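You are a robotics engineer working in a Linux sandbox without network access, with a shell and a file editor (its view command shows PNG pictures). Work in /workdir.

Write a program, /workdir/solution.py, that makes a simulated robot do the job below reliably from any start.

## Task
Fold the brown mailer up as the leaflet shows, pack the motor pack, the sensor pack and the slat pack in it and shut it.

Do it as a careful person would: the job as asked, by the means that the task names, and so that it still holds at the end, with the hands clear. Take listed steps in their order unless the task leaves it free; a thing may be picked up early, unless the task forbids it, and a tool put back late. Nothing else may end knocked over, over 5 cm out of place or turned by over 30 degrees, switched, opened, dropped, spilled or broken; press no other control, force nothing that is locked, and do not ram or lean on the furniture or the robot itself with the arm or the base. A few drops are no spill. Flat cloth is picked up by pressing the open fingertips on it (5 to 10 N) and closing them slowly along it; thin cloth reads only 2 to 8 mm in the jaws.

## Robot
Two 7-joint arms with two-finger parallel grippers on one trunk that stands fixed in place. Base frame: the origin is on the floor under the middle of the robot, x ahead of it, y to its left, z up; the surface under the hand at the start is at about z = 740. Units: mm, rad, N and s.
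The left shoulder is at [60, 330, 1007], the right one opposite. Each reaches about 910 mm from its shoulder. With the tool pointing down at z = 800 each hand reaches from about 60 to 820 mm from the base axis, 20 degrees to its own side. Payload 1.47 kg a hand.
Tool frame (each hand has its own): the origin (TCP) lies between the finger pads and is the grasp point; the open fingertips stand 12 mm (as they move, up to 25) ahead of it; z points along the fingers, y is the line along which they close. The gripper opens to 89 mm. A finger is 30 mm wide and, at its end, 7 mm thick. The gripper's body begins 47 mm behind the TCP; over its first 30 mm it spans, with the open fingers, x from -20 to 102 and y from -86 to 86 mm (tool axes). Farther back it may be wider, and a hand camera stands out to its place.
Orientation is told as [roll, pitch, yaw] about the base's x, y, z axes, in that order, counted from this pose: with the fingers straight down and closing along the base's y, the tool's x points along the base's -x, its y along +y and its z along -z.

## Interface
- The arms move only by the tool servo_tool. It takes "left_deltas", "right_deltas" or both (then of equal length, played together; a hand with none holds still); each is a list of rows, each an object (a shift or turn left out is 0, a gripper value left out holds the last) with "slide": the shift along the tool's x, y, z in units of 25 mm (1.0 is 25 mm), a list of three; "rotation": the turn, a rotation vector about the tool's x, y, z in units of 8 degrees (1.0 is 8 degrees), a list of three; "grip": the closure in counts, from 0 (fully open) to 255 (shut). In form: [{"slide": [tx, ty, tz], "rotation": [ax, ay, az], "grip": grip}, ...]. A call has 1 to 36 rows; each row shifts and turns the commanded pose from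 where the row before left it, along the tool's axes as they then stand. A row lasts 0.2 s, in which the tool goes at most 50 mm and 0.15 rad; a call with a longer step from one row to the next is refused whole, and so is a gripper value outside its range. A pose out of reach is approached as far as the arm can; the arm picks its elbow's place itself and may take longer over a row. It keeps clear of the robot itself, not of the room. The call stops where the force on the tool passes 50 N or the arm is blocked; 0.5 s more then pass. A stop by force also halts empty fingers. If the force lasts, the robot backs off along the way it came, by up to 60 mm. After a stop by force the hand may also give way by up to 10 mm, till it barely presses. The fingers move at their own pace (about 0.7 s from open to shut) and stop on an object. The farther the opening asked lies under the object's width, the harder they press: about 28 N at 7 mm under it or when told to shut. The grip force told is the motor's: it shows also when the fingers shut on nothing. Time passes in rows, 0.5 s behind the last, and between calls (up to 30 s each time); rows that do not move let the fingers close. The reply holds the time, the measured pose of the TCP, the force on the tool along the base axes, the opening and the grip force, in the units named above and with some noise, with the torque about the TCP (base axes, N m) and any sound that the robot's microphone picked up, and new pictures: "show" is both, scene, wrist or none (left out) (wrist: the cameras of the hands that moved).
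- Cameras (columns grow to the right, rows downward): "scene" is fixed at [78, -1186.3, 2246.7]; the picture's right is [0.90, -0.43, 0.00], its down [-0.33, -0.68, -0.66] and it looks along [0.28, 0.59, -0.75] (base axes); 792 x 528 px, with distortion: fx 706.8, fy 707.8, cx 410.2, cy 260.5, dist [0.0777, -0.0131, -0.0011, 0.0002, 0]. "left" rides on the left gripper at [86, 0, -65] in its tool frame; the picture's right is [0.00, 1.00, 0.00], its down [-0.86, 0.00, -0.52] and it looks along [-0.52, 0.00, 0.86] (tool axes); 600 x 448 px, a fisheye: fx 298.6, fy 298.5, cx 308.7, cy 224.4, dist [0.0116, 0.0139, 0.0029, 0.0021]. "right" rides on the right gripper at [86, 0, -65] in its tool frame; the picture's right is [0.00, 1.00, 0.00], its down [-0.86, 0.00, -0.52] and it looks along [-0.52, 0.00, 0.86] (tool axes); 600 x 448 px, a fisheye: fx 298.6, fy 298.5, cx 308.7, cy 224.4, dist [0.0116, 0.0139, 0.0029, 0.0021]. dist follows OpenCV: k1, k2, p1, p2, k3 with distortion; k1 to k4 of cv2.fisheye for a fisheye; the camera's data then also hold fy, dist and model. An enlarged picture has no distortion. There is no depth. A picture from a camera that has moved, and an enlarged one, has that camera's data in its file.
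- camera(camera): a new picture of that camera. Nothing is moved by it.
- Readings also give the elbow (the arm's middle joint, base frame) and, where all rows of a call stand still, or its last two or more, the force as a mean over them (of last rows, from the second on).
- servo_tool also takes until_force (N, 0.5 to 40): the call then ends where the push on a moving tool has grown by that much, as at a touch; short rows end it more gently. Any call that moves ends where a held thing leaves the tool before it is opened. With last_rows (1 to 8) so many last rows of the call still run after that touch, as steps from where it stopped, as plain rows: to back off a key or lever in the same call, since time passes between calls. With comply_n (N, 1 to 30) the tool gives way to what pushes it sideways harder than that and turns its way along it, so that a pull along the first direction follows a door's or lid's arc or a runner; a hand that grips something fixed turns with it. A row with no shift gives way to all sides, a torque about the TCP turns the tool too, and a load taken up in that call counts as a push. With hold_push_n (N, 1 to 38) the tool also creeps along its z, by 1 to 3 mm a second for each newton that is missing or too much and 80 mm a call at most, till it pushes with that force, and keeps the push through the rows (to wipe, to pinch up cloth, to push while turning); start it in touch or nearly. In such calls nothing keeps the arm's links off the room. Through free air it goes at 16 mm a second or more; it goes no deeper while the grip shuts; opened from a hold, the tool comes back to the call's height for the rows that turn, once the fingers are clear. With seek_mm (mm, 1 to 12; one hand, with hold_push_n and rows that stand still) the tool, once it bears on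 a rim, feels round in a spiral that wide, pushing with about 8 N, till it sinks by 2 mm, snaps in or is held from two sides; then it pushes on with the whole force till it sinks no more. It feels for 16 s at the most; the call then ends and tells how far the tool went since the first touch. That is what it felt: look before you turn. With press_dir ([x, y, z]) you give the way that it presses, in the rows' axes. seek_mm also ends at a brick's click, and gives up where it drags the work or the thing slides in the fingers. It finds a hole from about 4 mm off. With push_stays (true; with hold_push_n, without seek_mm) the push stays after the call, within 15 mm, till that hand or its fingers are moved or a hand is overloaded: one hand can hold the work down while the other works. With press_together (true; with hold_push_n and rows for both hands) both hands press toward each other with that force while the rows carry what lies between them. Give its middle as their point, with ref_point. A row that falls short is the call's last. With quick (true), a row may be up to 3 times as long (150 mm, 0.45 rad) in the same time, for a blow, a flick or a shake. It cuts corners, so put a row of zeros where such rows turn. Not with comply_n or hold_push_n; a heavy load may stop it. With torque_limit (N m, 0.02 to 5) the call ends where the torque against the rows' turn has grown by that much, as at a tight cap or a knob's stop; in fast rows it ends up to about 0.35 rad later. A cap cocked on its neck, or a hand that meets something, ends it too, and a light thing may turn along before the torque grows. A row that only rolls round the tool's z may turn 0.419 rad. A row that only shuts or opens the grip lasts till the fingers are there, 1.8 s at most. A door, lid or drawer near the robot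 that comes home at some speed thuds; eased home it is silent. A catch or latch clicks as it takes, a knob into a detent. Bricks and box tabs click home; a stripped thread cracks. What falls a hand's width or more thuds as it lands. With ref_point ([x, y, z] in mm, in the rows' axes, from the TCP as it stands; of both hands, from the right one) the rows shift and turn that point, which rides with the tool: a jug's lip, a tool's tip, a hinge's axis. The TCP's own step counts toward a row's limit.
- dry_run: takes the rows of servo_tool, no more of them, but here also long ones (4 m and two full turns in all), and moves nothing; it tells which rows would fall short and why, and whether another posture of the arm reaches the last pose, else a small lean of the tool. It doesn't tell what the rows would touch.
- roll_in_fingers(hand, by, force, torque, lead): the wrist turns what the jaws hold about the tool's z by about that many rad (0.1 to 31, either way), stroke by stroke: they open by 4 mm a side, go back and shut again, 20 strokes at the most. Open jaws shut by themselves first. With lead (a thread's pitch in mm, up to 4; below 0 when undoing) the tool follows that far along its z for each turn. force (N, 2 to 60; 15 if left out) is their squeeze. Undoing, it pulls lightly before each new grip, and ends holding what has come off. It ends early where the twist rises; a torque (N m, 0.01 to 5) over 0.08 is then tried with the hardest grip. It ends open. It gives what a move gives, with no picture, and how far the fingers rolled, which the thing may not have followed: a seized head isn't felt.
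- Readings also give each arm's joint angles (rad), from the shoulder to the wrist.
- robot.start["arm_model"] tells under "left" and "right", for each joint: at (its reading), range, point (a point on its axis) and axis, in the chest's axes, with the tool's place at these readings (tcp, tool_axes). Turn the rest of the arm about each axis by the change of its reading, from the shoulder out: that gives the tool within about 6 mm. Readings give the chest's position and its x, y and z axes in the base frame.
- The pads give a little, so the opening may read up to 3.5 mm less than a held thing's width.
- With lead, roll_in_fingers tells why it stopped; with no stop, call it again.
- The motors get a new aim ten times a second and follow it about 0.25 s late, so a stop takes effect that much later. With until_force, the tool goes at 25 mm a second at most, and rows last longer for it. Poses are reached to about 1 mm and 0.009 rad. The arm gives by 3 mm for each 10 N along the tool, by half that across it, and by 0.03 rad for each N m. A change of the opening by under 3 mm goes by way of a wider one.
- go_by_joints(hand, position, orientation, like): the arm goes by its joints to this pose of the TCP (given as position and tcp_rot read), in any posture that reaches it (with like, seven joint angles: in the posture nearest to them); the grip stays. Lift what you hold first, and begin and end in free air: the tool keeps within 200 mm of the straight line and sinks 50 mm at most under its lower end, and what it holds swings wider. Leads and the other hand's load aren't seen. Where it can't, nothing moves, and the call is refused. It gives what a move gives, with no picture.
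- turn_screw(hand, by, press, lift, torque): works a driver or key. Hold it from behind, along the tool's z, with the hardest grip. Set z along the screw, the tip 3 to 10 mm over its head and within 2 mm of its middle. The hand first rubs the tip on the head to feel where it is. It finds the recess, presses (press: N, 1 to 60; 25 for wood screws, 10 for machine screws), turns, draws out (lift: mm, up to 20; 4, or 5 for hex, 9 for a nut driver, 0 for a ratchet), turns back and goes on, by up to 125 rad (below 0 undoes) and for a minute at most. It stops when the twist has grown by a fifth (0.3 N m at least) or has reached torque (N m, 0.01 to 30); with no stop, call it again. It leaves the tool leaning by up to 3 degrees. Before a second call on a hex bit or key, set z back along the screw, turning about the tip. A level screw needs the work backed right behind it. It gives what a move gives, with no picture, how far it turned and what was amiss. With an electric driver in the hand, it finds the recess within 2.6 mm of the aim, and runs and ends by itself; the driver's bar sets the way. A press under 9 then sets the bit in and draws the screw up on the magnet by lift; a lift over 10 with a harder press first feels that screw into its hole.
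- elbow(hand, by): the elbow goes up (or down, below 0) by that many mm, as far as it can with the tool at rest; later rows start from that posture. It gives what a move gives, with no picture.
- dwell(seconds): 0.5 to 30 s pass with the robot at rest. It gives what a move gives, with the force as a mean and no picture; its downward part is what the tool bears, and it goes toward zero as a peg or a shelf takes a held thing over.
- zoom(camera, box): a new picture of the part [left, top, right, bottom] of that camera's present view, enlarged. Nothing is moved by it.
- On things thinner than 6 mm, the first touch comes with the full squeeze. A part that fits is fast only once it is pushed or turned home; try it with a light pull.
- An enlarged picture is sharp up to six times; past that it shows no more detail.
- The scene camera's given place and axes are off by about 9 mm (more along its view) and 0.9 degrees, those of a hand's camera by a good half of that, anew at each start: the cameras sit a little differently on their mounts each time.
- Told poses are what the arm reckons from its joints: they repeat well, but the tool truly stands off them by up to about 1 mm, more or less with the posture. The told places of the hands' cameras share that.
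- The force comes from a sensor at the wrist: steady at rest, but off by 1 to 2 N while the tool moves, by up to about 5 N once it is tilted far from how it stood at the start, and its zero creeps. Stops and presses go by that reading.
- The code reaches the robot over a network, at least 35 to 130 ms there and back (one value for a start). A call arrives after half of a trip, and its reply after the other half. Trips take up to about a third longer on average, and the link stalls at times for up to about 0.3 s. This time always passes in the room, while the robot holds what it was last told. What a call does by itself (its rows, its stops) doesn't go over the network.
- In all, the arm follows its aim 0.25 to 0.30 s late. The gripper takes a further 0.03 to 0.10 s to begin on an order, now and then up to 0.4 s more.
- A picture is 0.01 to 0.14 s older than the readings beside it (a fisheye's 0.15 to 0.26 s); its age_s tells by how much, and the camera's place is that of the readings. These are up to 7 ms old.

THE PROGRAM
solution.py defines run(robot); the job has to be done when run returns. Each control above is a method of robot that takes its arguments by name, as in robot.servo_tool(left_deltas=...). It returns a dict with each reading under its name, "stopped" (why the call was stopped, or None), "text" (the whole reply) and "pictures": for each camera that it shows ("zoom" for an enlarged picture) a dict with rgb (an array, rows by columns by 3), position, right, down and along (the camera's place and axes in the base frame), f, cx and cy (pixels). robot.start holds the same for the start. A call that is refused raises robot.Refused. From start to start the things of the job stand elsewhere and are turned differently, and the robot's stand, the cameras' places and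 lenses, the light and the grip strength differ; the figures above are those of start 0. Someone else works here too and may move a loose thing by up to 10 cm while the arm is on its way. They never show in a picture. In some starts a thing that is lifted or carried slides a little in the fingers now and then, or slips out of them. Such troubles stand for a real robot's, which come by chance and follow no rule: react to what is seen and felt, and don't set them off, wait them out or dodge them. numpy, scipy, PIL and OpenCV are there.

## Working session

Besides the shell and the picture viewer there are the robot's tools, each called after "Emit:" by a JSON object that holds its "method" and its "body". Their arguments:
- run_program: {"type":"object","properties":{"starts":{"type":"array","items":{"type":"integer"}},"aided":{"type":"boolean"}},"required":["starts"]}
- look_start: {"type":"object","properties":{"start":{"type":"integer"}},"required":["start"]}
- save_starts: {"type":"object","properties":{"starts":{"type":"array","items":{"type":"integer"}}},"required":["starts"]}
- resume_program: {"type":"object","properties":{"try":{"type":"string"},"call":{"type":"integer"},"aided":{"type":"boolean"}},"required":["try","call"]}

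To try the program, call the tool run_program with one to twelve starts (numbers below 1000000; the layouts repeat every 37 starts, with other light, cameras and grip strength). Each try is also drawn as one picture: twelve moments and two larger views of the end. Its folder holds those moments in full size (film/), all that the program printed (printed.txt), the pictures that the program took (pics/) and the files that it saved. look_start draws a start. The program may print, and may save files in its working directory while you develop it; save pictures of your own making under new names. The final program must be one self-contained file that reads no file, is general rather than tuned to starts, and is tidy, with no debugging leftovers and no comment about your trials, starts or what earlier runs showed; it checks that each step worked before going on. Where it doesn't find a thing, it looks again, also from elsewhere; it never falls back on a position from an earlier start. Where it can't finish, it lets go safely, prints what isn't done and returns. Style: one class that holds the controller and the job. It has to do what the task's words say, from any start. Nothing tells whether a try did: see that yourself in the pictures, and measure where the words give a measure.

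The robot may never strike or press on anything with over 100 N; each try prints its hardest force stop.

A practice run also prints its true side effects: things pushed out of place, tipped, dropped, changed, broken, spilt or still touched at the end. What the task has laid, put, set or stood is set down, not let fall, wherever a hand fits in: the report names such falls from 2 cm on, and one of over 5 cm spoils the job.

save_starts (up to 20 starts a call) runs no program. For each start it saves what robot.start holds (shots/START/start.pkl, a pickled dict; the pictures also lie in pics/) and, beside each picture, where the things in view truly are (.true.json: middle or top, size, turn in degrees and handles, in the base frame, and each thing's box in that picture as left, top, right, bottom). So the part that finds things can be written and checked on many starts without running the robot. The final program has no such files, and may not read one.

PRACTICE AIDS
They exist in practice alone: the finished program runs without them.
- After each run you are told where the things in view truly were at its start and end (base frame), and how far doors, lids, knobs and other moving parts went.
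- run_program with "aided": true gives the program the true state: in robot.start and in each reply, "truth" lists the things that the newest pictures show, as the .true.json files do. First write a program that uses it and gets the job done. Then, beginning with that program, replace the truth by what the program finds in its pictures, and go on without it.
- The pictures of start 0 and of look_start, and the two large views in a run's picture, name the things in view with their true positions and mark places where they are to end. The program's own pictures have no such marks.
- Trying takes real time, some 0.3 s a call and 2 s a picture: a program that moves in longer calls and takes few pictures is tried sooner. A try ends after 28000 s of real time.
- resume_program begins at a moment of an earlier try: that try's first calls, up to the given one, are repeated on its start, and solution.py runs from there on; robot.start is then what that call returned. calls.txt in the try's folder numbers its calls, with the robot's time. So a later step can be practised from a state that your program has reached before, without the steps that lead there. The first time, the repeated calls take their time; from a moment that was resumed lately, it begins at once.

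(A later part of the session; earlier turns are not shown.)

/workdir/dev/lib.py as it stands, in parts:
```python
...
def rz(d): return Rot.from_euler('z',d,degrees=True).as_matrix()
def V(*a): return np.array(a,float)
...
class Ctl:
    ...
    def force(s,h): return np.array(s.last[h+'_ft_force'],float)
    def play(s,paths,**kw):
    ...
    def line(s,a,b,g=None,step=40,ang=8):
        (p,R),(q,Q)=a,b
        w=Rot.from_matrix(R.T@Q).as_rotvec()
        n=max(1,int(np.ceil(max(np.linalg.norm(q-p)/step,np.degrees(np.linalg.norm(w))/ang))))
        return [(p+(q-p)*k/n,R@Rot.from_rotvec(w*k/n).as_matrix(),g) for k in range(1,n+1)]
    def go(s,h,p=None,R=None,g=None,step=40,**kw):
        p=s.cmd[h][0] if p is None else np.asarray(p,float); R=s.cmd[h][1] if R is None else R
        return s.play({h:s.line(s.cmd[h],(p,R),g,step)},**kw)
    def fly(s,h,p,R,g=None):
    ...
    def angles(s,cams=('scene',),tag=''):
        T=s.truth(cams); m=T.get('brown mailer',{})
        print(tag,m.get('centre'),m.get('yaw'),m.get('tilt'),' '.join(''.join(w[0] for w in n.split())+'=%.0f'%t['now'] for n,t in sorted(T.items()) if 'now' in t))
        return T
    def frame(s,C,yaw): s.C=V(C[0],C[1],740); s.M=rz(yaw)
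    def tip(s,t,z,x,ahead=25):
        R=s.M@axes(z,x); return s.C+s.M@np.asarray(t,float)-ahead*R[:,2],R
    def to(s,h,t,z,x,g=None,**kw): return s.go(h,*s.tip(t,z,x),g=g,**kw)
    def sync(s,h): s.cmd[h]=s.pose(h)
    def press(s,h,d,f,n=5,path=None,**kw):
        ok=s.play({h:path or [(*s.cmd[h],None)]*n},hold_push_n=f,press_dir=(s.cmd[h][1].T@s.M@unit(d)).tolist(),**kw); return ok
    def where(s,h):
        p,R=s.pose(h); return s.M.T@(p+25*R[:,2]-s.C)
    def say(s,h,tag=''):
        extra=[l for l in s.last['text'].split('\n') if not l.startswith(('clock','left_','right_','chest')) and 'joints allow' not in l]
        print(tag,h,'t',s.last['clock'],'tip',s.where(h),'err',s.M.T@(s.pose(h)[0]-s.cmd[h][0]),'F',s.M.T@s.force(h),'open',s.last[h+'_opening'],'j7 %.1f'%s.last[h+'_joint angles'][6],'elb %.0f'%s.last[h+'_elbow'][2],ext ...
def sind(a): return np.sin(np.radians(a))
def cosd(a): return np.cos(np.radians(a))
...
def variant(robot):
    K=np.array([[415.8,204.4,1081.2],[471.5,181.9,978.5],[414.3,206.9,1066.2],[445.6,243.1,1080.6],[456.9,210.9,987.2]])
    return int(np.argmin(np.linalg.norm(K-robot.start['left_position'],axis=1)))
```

View /workdir/pics/a.png

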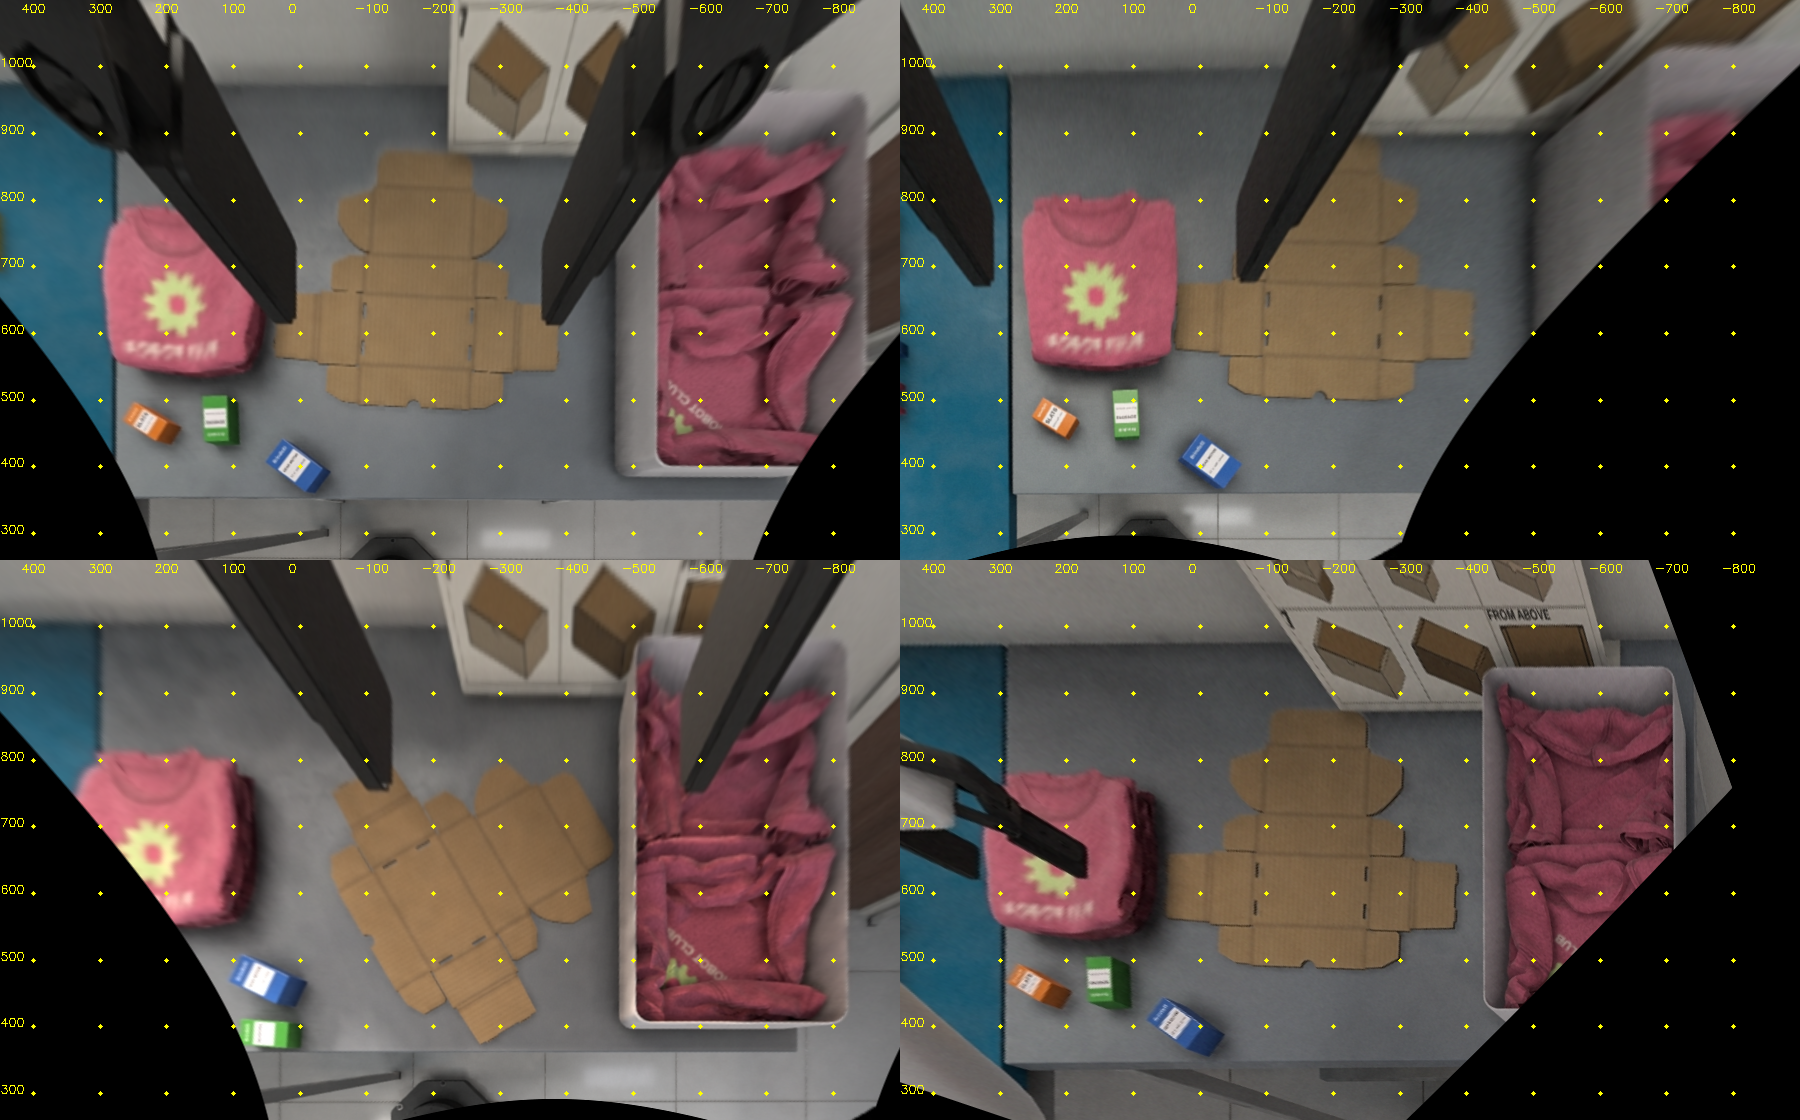

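```bash
cd /workdir
cat > dev/e3.py <<'E'
D=(0,0,-1)
def hold(c,at=(-55,10)):
    zl,xl=(sind(35),0,-cosd(35)),(1,0,0)
    c.fly('left',*c.tip((*at,100),zl,xl),100); c.sync('left')
    c.to('left',(*at,14),zl,xl)
    c.press('left',(0,0,-1),22,push_stays=True); c.say('left')
def lift(c,h,H,o,R,z):
    # H hinge point, o outward direction, R flap length
    H=V(*H); o=V(*o); U=V(0,0,1)
    def P(r,a,dz=0): return c.tip(H+o*(r*cosd(a)+15.5)+U*(r*sind(a)+dz),D,o,ahead=24.3)
    c.fly(h,*P(R+6,0,80),255); c.sync(h); c.go(h,*P(R+6,0,z+4)); c.sync(h)
    if z==0: c.go(h,*P(R+6,0,3)); c.press(h,D,2)
    else: c.go(h,*P(R+6,0,z))
    c.say(h); c.sync(h); z=c.where(h)[2]+0.7
    c.play({h:c.line(c.cmd[h],P(R-4,0,z-.3),step=1.5)}); c.say(h)
    c.play({h:[(*P(R-4,a,z),None) for a in [1,2,4,7,10,14,18,24,30,36,42,48,54]]}); c.say(h); c.angles(tag='lifted')
    def arc(a,r=0.75*R): return c.tip(H+o*(r*cosd(a)+1.4*sind(a)+15.5)+U*(r*sind(a)+1.4-1.4*cosd(a)),D,o,ahead=24.3)
    def back(a,r=0.75*R): return c.tip(H+o*(r*cosd(a)-1.4*sind(a)-15.5)+U*(r*sind(a)+1.4+1.4*cosd(a)),D,o,ahead=24.3)
    c.go(h,*P(R-6,72,0),step=5); c.go(h,*arc(90),step=5)
    return arc,back,P
def A(c,robot):
    h='right'; hold(c,(-50,0))
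    arc,back,P=lift(c,h,(45,-53,0),(0,-1,0),60.5,-3)
    def free(tag): c.go(h,*P(60,0,46),step=10); c.angles(tag=tag)
    c.say(h); c.angles(tag='held'); free('90')
    for k in range(2): c.go(h,*arc(90),step=10); c.say(h); free('90 again')
    c.go(h,*arc(90),step=10); c.last=robot.dwell(seconds=15); c.say(h); free('90 long')
    c.go(h,*P(60,0,80)); c.go(h,*P(20,0,80)); c.go(h,*back(60)); c.play({h:[(*back(a),None) for a in range(60,-1,-10)]}); c.say(h); c.angles(tag='flat'); c.go(h,*P(0,0,80),step=10); c.angles(tag='free')
def B(c,robot):
    h='right'; hold(c,(-40,170))
    arc,back,P=lift(c,h,(77.2,178,0),(1,0,0),52.5,0)
    c.play({h:[(*arc(a),None) for a in range(90,176,7)]}); c.say(h); c.angles(tag='held')
    c.play({h:[(*arc(a),None) for a in range(174,80,-10)]}); c.go(h,*P(40,0,42)); c.go(h,*P(40,0,70)); c.angles(tag='free')
    c.go(h,*P(-50,0,70)); c.go(h,*back(115))
    for b in (75,55,30):
        c.play({h:[(*back(a),None) for a in np.linspace(100,b,8)]}); c.say(h); c.angles(tag='back')
        c.play({h:[(*back(a),None) for a in np.linspace(b,115,8)]}); c.angles(tag='free')
def C(c,robot):
    h='right'
    c.fly(h,*c.tip((0,0,60),D,(1,0,0)),0); c.sync(h); c.to(h,(0,0,-4),D,(1,0,0)); c.press(h,D,8); c.say(h); c.sync(h)
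    p,R=c.cmd[h]; c.press(h,D,8,path=c.line((p,R),(p+V(-60,-60,0),rz(2.4)@R),step=10)); c.say(h); c.sync(h); c.go(h,c.cmd[h][0]+V(0,0,80))
    T=c.angles(tag='dragged'); m=T['brown mailer']; c.frame(m['centre'],m['yaw'])
    c.to(h,(50,-120,40),D,(0,-1,0.0),255) if 0 else c.to(h,(50,-105,40),D,(1,0,0),255)
    hold(c,(-50,10))
    for z,y in ((-10,-105),(-25,-100),(-38,-90)):
        c.to(h,(50,y,z),D,(1,0,0),step=4); c.say(h); c.angles(tag='down')
        if c.force(h)[2]>12: break
    c.to(h,(50,-105,30),D,(1,0,0),step=10); c.angles(tag='free')
def run(robot):
    c=Ctl(robot); c.frame((544,-111.6),-92.4)
    [A,B,C][variant(robot)](c,robot)
E
cat dev/lib.py dev/e3.py > solution.py
```

```text
(no output)
```

Emit:
{"method": "run_program", "body": {"starts": [31,68,105], "aided": true}}

```text
start 31: the program ran to its end; ended at 55 s after 31 calls; force stops 0; side effects: mailer is still touched; picture: runs/010_start31/film.png
truly, at the start (base frame, mm): brown mailer middle [544.0, -112.0, 741.0], turned -92.0 degrees; motor pack middle [556.0, 264.0, 753.0], turned -161.0 degrees; brown mailer inside top [548.0, -112.0, 743.0], turned -92.0 degrees; sensor pack middle [478.0, 60.0, 750.0], turned 175.0 degrees; slat pack middle [524.0, 177.0, 750.0], turned -113.0 degrees; brown mailer right front ear middle [456.0, -217.0, 741.0], turned to -0.0 degrees (shut 90.0, open 0.0); brown mailer front wall middle [460.0, -108.0, 741.0], turned to -0.0 degrees (shut 90.0, open 0.0); brown mailer right outer wall middle [539.0, -230.0, 741.0], turned to -0.0 degrees (shut 90.0, open 0.0); brown mailer right wall top middle [537.0, -264.0, 741.0], turned to 0.0 degrees (shut 90.0, open 0.0); brown mailer right inner wall middle [536.0, -297.0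, 741.0], turned to 0.0 degrees (shut 90.0, open 0.0); brown mailer left front ear middle [465.0, 1.0, 741.0], turned to -0.0 degrees (shut 90.0, open 0.0); brown mailer right back ear middle [622.0, -224.0, 741.0], turned to 0.0 degrees (shut 90.0, open 0.0); brown mailer back wall middle [628.0, -115.0, 741.0], turned to -0.0 degrees (shut 90.0, open 0.0); brown mailer left outer wall middle [549.0, 7.0, 741.0], turned to -0.0 degrees (shut 90.0, open 0.0); brown mailer left wall top middle [550.0, 41.0, 741.0], turned to 0.0 degrees (shut 90.0, open 0.0); brown mailer left inner wall middle [552.0, 74.0, 741.0], turned to 0.0 degrees (shut 90.0, open 0.0)
truly, at the end (base frame, mm): brown mailer middle [547.0, -113.0, 741.0], turned -92.0 degrees; motor pack middle [556.0, 264.0, 753.0], turned -161.0 degrees; brown mailer inside top [551.0, -113.0, 743.0], turned -92.0 degrees; sensor pack middle [478.0, 60.0, 750.0], turned 175.0 degrees; slat pack middle [524.0, 177.0, 750.0], turned -113.0 degrees; brown mailer left outer wall middle [552.0, 6.0, 742.0], turned to 0.0 degrees (shut 90.0, open 0.0); brown mailer left wall top middle [553.0, 40.0, 742.0], turned to -0.0 degrees (shut 90.0, open 0.0); brown mailer left back ear middle [634.0, -8.0, 742.0], turned to 0.0 degrees (shut 90.0, open 0.0); brown mailer left front ear middle [468.0, -1.0, 742.0], turned to 0.0 degrees (shut 90.0, open 0.0); brown mailer back wall middle [632.0, -116.0, 741.0], turned to 0.0 degrees (shut 90.0, open 0.0); brown mailer front wall middle [463.0, -110.0, 741.0], turned to 0.0 degrees (shut 90.0, open 0.0); brown mailer right front ear middle [460.0, -218.0, 742.0], turned to 0.0 degrees (shut 90.0, open 0.0); brown mailer left inner wall middle [554.0, 73.0, 742.0], turned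 to -0.0 degrees (shut 90.0, open 0.0); brown mailer right outer wall middle [543.0, -232.0, 742.0], turned to 0.1 degrees (shut 90.0, open 0.0); brown mailer right wall top middle [542.0, -266.0, 742.0], turned to -0.0 degrees (shut 90.0, open 0.0); brown mailer left lid wing middle [719.0, -20.0, 741.0], turned to 0.0 degrees (shut 90.0, open 0.0)
truly, parts that move: brown mailer right front ear turns from 90 (shut) to 0 (open) degrees: -0 at the start, -0 to -0 on the way, 0 at the end; brown mailer front wall turns from 90 (shut) to 0 (open) degrees: -0 at the start, -0 to 0.6 on the way, 0 at the end; brown mailer right outer wall turns from 90 (shut) to 0 (open) degrees: -0 at the start, -0 to 0.1 on the way, 0.1 at the end; brown mailer right wall top turns from 90 (shut) to 0 (open) degrees: 0 at the start, 0 to 0 on the way, -0 at the end; brown mailer right inner wall turns from 90 (shut) to 0 (open) degrees: 0 at the start, 0 to 0 on the way, -0 at the end; brown mailer left front ear turns from 90 (shut) to 0 (open) degrees: -0 at the start, -0 to -0 on the way, 0 at the end; brown mailer right back ear turns from 90 (shut) to 0 (open) degrees: 0 at the start, 0 to 0 on the way, -0 at the end; brown mailer back wall turns from 90 (shut) to 0 (open) degrees: -0 at the start, -0 to -0 on the way, 0 at the end

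start 68: the program ran to its end; ended at 53 s after 32 calls; force stops 0; side effects: mailer lid is still touched; picture: runs/010_start68/film.png
truly, at the start (base frame, mm): brown mailer middle [544.0, -112.0, 741.0], turned -92.0 degrees; motor pack middle [556.0, 264.0, 753.0], turned -161.0 degrees; brown mailer inside top [548.0, -112.0, 743.0], turned -92.0 degrees; sensor pack middle [478.0, 60.0, 750.0], turned 175.0 degrees; slat pack middle [524.0, 177.0, 750.0], turned -113.0 degrees; brown mailer left inner wall middle [552.0, 74.0, 741.0], turned to 0.0 degrees (shut 90.0, open 0.0); brown mailer left wall top middle [550.0, 41.0, 741.0], turned to 0.0 degrees (shut 90.0, open 0.0); brown mailer left front ear middle [465.0, 1.0, 741.0], turned to -0.0 degrees (shut 90.0, open 0.0); brown mailer left outer wall middle [549.0, 7.0, 741.0], turned to -0.0 degrees (shut 90.0, open 0.0); brown mailer front wall middle [460.0, -108.0, 741.0], turned to -0.0 degrees (shut 90.0, open 0.0); brown mailer right front ear middle [456.0, -217.0, 741.0], turned to -0.0 degrees (shut 90.0, open 0.0); brown mailer right outer wall middle [539.0, -230.0, 741.0], turned to -0.0 degrees (shut 90.0, open 0.0); brown mailer left back ear middle [631.0, -7.0, 741.0], turned to 0.0 degrees (shut 90.0, open 0.0); brown mailer right wall top middle [537.0, -264.0, 741.0], turned to 0.0 degrees (shut 90.0, open 0.0); folded pink t-shirt middle [750.0, 147.0, 771.0], turned -89.0 degrees; brown mailer right inner wall middle [536.0, -297.0, 741.0], turned to 0.0 degrees (shut 90.0, open 0.0)
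truly, at the end (base frame, mm): brown mailer middle [546.0, -113.0, 742.0], turned -92.0 degrees; motor pack middle [556.0, 264.0, 753.0], turned -161.0 degrees; brown mailer inside top [550.0, -113.0, 743.0], turned -92.0 degrees; sensor pack middle [478.0, 60.0, 750.0], turned 175.0 degrees; slat pack middle [524.0, 177.0, 750.0], turned -113.0 degrees; brown mailer left lid wing middle [718.0, -20.0, 742.0], turned to 0.4 degrees (shut 90.0, open 0.0); brown mailer right lid wing middle [710.0, -208.0, 761.0], turned to 59.6 degrees (shut 90.0, open 0.0); brown mailer lid middle [713.0, -120.0, 741.0], turned to 0.1 degrees (shut 90.0, open 0.0); brown mailer tuck flap middle [792.0, -123.0, 742.0], turned to 0.2 degrees (shut 90.0, open 0.0); brown mailer back wall middle [631.0, -116.0, 741.0], turned to -0.1 degrees (shut 90.0, open 0.0); brown mailer left back ear middle [633.0, -8.0, 742.0], turned to 0.2 degrees (shut 90.0, open 0.0); brown mailer right back ear middle [625.0, -225.0, 742.0], turned to 0.2 degrees (shut 90.0, open 0.0); brown mailer left outer wall middle [551.0, 6.0, 741.0], turned to 0.0 degrees (shut 90.0, open 0.0); brown mailer left wall top middle [552.0, 40.0, 741.0], turned to -0.0 degrees (shut 90.0, open 0.0); brown mailer right outer wall middle [541.0, -232.0, 742.0], turned to 0.0 degrees (shut 90.0, open 0.0); folded pink t-shirt middle [750.0, 147.0, 771.0], turned -89.0 degrees
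truly, parts that move: brown mailer left inner wall turns from 90 (shut) to 0 (open) degrees: 0 at the start, 0 to 0 on the way, -0 at the end; brown mailer left wall top turns from 90 (shut) to 0 (open) degrees: 0 at the start, 0 to 0 on the way, -0 at the end; brown mailer left front ear turns from 90 (shut) to 0 (open) degrees: -0 at the start, -0 to -0 on the way, -0 at the end; brown mailer left outer wall turns from 90 (shut) to 0 (open) degrees: -0 at the start, -0 to -0 on the way, 0 at the end; brown mailer front wall turns from 90 (shut) to 0 (open) degrees: -0 at the start, -0 to -0 on the way, -0 at the end; brown mailer right front ear turns from 90 (shut) to 0 (open) degrees: -0 at the start, -0 to -0 on the way, -0 at the end; brown mailer right outer wall turns from 90 (shut) to 0 (open) degrees: -0 at the start, -0 to -0 on the way, 0 at the end; brown mailer left back ear turns from 90 (shut) to 0 (open) degrees: 0 at the start, 0 to 0.2 on the way, 0.2 at the end

start 105: the program ran to its end; ended at 29 s after 18 calls; force stops 0; side effects: spare sensors on the floor; mailer is still touched; mailer front is still touched; picture: runs/010_start105/film.png
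truly, at the start (base frame, mm): brown mailer middle [544.0, -112.0, 741.0], turned -92.0 degrees; motor pack middle [556.0, 264.0, 753.0], turned -161.0 degrees; brown mailer inside top [548.0, -112.0, 743.0], turned -92.0 degrees; sensor pack middle [478.0, 60.0, 750.0], turned 175.0 degrees; slat pack middle [524.0, 177.0, 750.0], turned -113.0 degrees; brown mailer right front ear middle [456.0, -217.0, 741.0], turned to -0.0 degrees (shut 90.0, open 0.0); brown mailer front wall middle [460.0, -108.0, 741.0], turned to -0.0 degrees (shut 90.0, open 0.0); brown mailer right outer wall middle [539.0, -230.0, 741.0], turned to -0.0 degrees (shut 90.0, open 0.0); brown mailer right wall top middle [537.0, -264.0, 741.0], turned to 0.0 degrees (shut 90.0, open 0.0); brown mailer right inner wall middle [536.0, -297.0, 741.0], turned to 0.0 degrees (shut 90.0, open 0.0); brown mailer left front ear middle [465.0, 1.0, 741.0], turned to -0.0 degrees (shut 90.0, open 0.0); brown mailer right back ear middle [622.0, -224.0, 741.0], turned to 0.0 degrees (shut 90.0, open 0.0); brown mailer back wall middle [628.0, -115.0, 741.0], turned to -0.0 degrees (shut 90.0, open 0.0); brown mailer left outer wall middle [549.0, 7.0, 741.0], turned to -0.0 degrees (shut 90.0, open 0.0); brown mailer left inner wall middle [552.0, 74.0, 741.0], turned to 0.0 degrees (shut 90.0, open 0.0); brown mailer left wall top middle [550.0, 41.0, 741.0], turned to 0.0 degrees (shut 90.0, open 0.0)
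truly, at the end (base frame, mm): brown mailer middle [513.0, -149.0, 743.0], turned -90.0 degrees; motor pack middle [556.0, 264.0, 753.0], turned -161.0 degrees; brown mailer inside top [517.0, -149.0, 744.0], turned -90.0 degrees; sensor pack middle [191.0, 305.0, 18.0], turned -65.0 degrees; slat pack middle [524.0, 177.0, 750.0], turned -113.0 degrees; brown mailer front wall middle [434.0, -149.0, 728.0], turned to -35.0 degrees (shut 90.0, open 0.0); brown mailer left outer wall middle [514.0, -30.0, 744.0], turned to 0.1 degrees (shut 90.0, open 0.0); brown mailer right front ear middle [434.0, -258.0, 728.0], turned to 0.0 degrees (shut 90.0, open 0.0); brown mailer left back ear middle [597.0, -41.0, 742.0], turned to 0.0 degrees (shut 90.0, open 0.0); brown mailer back wall middle [598.0, -150.0, 742.0], turned to 1.4 degrees (shut 90.0, open 0.0); brown mailer left wall top middle [514.0, 3.0, 744.0], turned to 0.0 degrees (shut 90.0, open 0.0); brown mailer left front ear middle [435.0, -40.0, 729.0], turned to 2.1 degrees (shut 90.0, open 0.0); brown mailer right outer wall middle [512.0, -268.0, 743.0], turned to 0.7 degrees (shut 90.0, open 0.0); brown mailer left inner wall middle [514.0, 37.0, 744.0], turned to 0.0 degrees (shut 90.0, open 0.0); brown mailer right wall top middle [512.0, -302.0, 743.0], turned to 0.0 degrees (shut 90.0, open 0.0); brown mailer left lid wing middle [682.0, -51.0, 742.0], turned to 0.1 degrees (shut 90.0, open 0.0)
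truly, parts that move: brown mailer right front ear turns from 90 (shut) to 0 (open) degrees: -0 at the start, -0 to -0 on the way, 0 at the end; brown mailer front wall turns from 90 (shut) to 0 (open) degrees: -0 at the start, -52.1 to 0.1 on the way, -35 at the end; brown mailer right outer wall turns from 90 (shut) to 0 (open) degrees: -0 at the start, -0 to 2.3 on the way, 0.7 at the end; brown mailer right wall top turns from 90 (shut) to 0 (open) degrees: 0 at the start, 0 to 0 on the way, 0 at the end; brown mailer right inner wall turns from 90 (shut) to 0 (open) degrees: 0 at the start, 0 to 0 on the way, 0 at the end; brown mailer left front ear turns from 90 (shut) to 0 (open) degrees: -0 at the start, -0 to 2.1 on the way, 2.1 at the end; brown mailer right back ear turns from 90 (shut) to 0 (open) degrees: 0 at the start, 0 to 0 on the way, 0 at the end; brown mailer back wall turns from 90 (shut) to 0 (open) degrees: -0 at the start, -0 to 1.4 on the way, 1.4 at the end
```

```bash
cd /workdir; for d in $(ls -d runs/* | tail -3); do echo $d; sed -E 's/ [a-z]+=-?0\b//g' $d/log.txt; done
```

```text
runs/010_start105
 right t 9.9 tip [  0.    1.3 -10. ] err [ 0.1  1.2 -6. ] F [-0.  -1.2  7.5] open 89.1 j7 1.6 elb 1204 
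 right t 12.4 tip [ 59.2 -53.3 -10.7] err [-3.3  2.5 -0.7] F [-2.5  2.2  8.1] open 90.0 j7 1.4 elb 1243 
dragged [512.0, -151.0, 742.0] -95.0 0 fw=-1
 left t 21.5 tip [-48.2  11.5   8.9] err [ 1.6  1.6 -5.3] F [-3.5 -5.8 21.6] open 56.1 j7 -1.9 elb 1201 
 right t 24.8 tip [  53.6 -107.4   -9.6] err [ 3.5 -2.1  0.4] F [ 2.7 -1.1  9.7] open 0.0 j7 1.6 elb 1280 
down [512.0, -151.0, 743.0] -95.0 1 fw=-14 lfe=2 row=1
 right t 26.3 tip [  53.3 -102.6  -23.6] err [ 3.3 -2.3  1.4] F [ 1.7 -1.5 11. ] open 0.0 j7 1.5 elb 1271 
down [511.0, -151.0, 744.0] -94.0 2 fw=-31 lfe=2 row=2
 right t 28.1 tip [ 54.6 -95.4 -38.3] err [ 4.4 -5.  -0.3] F [ 2.3 -3.9  8.6] open 0.0 j7 1.5 elb 1261 
down [509.0, -151.0, 744.0] -93.0 2 fw=-52 lfe=2 row=2
STOP stopped in row 4 (left hand): the held thing left the tool; the commanded pose is now the measured one []
free [513.0, -149.0, 743.0] -90.0 1 bw=1 fw=-35 lfe=2 row=1
runs/010_start31
 left t 6.1 tip [-48.7   3.2   7.8] err [ 1.1  3.2 -6.4] F [-3.3 -5.9 22.1] open 56.4 j7 -2.0 elb 1201 
 right t 9.7 tip [  45.1 -135.    -3. ] err [ 0.1 -0.   0.7] F [-0.1 -0.1  0. ] open 0.0 j7 -3.0 elb 1280 
 right t 11.7 tip [  45.6 -126.5   -3.1] err [ 0.5 -1.4  0.2] F [ 1.4 -3.6  1.4] open 0.0 j7 -3.0 elb 1278 
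 right t 14.9 tip [  45.7 -102.1   43.1] err [ 0.7 -0.5  0.4] F [ 0.  -0.1  0.1] open 0.0 j7 -2.9 elb 1289 
lifted [547.0, -113.0, 741.0] -92.0 0 fw=1
 right t 17.9 tip [ 45.5 -69.9  46.4] err [0.5 0.  0.3] F [ 0.2  0.  -0.2] open 0.0 j7 -2.9 elb 1279 
held [547.0, -113.0, 741.0] -92.0 0 fw=1
90 [547.0, -113.0, 741.0] -92.0 0 fw=1
 right t 21.8 tip [ 44.8 -69.8  46.2] err [-0.2  0.1  0.1] F [0.1 0.  0.1] open 0.0 j7 -3.0 elb 1279 
90 again [547.0, -113.0, 741.0] -92.0 0 fw=1
 right t 26.4 tip [ 44.7 -69.7  45.7] err [-0.3  0.2 -0.4] F [-0.2 -0.3  0.1] open 0.0 j7 -3.0 elb 1278 
90 again [547.0, -113.0, 741.0] -92.0 0 fw=1
 right t 45.8 tip [ 45.3 -69.6  45.7] err [ 0.4  0.2 -0.4] F [ 0.  -0.1  0. ] open 0.0 j7 -3.0 elb 1277 
90 long [547.0, -113.0, 741.0] -92.0 0 fw=1
 right t 52.7 tip [ 45.7 -82.7   2.7] err [0.7 0.2 0.6] F [ 0.  -0.6  0.8] open 0.0 j7 -3.0 elb 1269 
flat [547.0, -113.0, 741.0] -92.0 0
free [547.0, -113.0, 741.0] -92.0 0
runs/010_start68
 left t 7.5 tip [-38.  173.    8.4] err [ 1.7  3.  -5.8] F [-3.6 -5.6 19.2] open 56.0 j7 -1.6 elb 1036 
 right t 18.2 tip [151.  177.9  -0.9] err [-0.3 -0.1 -3.2] F [ 0.2 -0.5  2.5] open 0.0 j7 1.2 elb 1087 
 right t 20.2 tip [144.8 178.   -0.7] err [ 3.5 -0.1  0.5] F [ 3.9 -0.9  3.4] open 0.0 j7 1.3 elb 1086 
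 right t 23.5 tip [127.2 178.   39.1] err [ 5.9 -0.1  0.8] F [ 5.5 -1.2  3.6] open 0.0 j7 1.3 elb 1103 
lifted [545.0, -112.0, 742.0] -92.0 0 rlw=50
 right t 29.5 tip [ 54.6 177.6   7.1] err [ 0.9 -0.4  0.9] F [ 1.2 -0.9  3.6] open 0.0 j7 1.4 elb 1078 
held [546.0, -113.0, 742.0] -92.0 0 rlw=172
free [546.0, -113.0, 742.0] -92.0 0 rlw=90
 right t 40.9 tip [ 71.1 178.1  38. ] err [ 0.6  0.1 -1.1] F [-0.   0.1  0.1] open 0.0 j7 1.4 elb 1094 
back [546.0, -113.0, 742.0] -92.0 0 rlw=73
free [546.0, -113.0, 742.0] -92.0 0 rlw=73
 right t 45.6 tip [ 83.6 177.8  32.6] err [ 0.5 -0.2 -1.2] F [-0.3  0.2  0.4] open 0.0 j7 1.4 elb 1093 
back [546.0, -113.0, 742.0] -92.0 0 rlw=55
free [546.0, -113.0, 742.0] -92.0 0 rlw=70
 right t 50.3 tip [ 95.6 178.3  20.4] err [ 0.5  0.3 -1.2] F [-0.4  0.1  0.7] open 0.0 j7 1.4 elb 1090 
back [546.0, -113.0, 742.0] -92.0 0 rlw=29
free [546.0, -113.0, 742.0] -92.0 0 rlw=60
```

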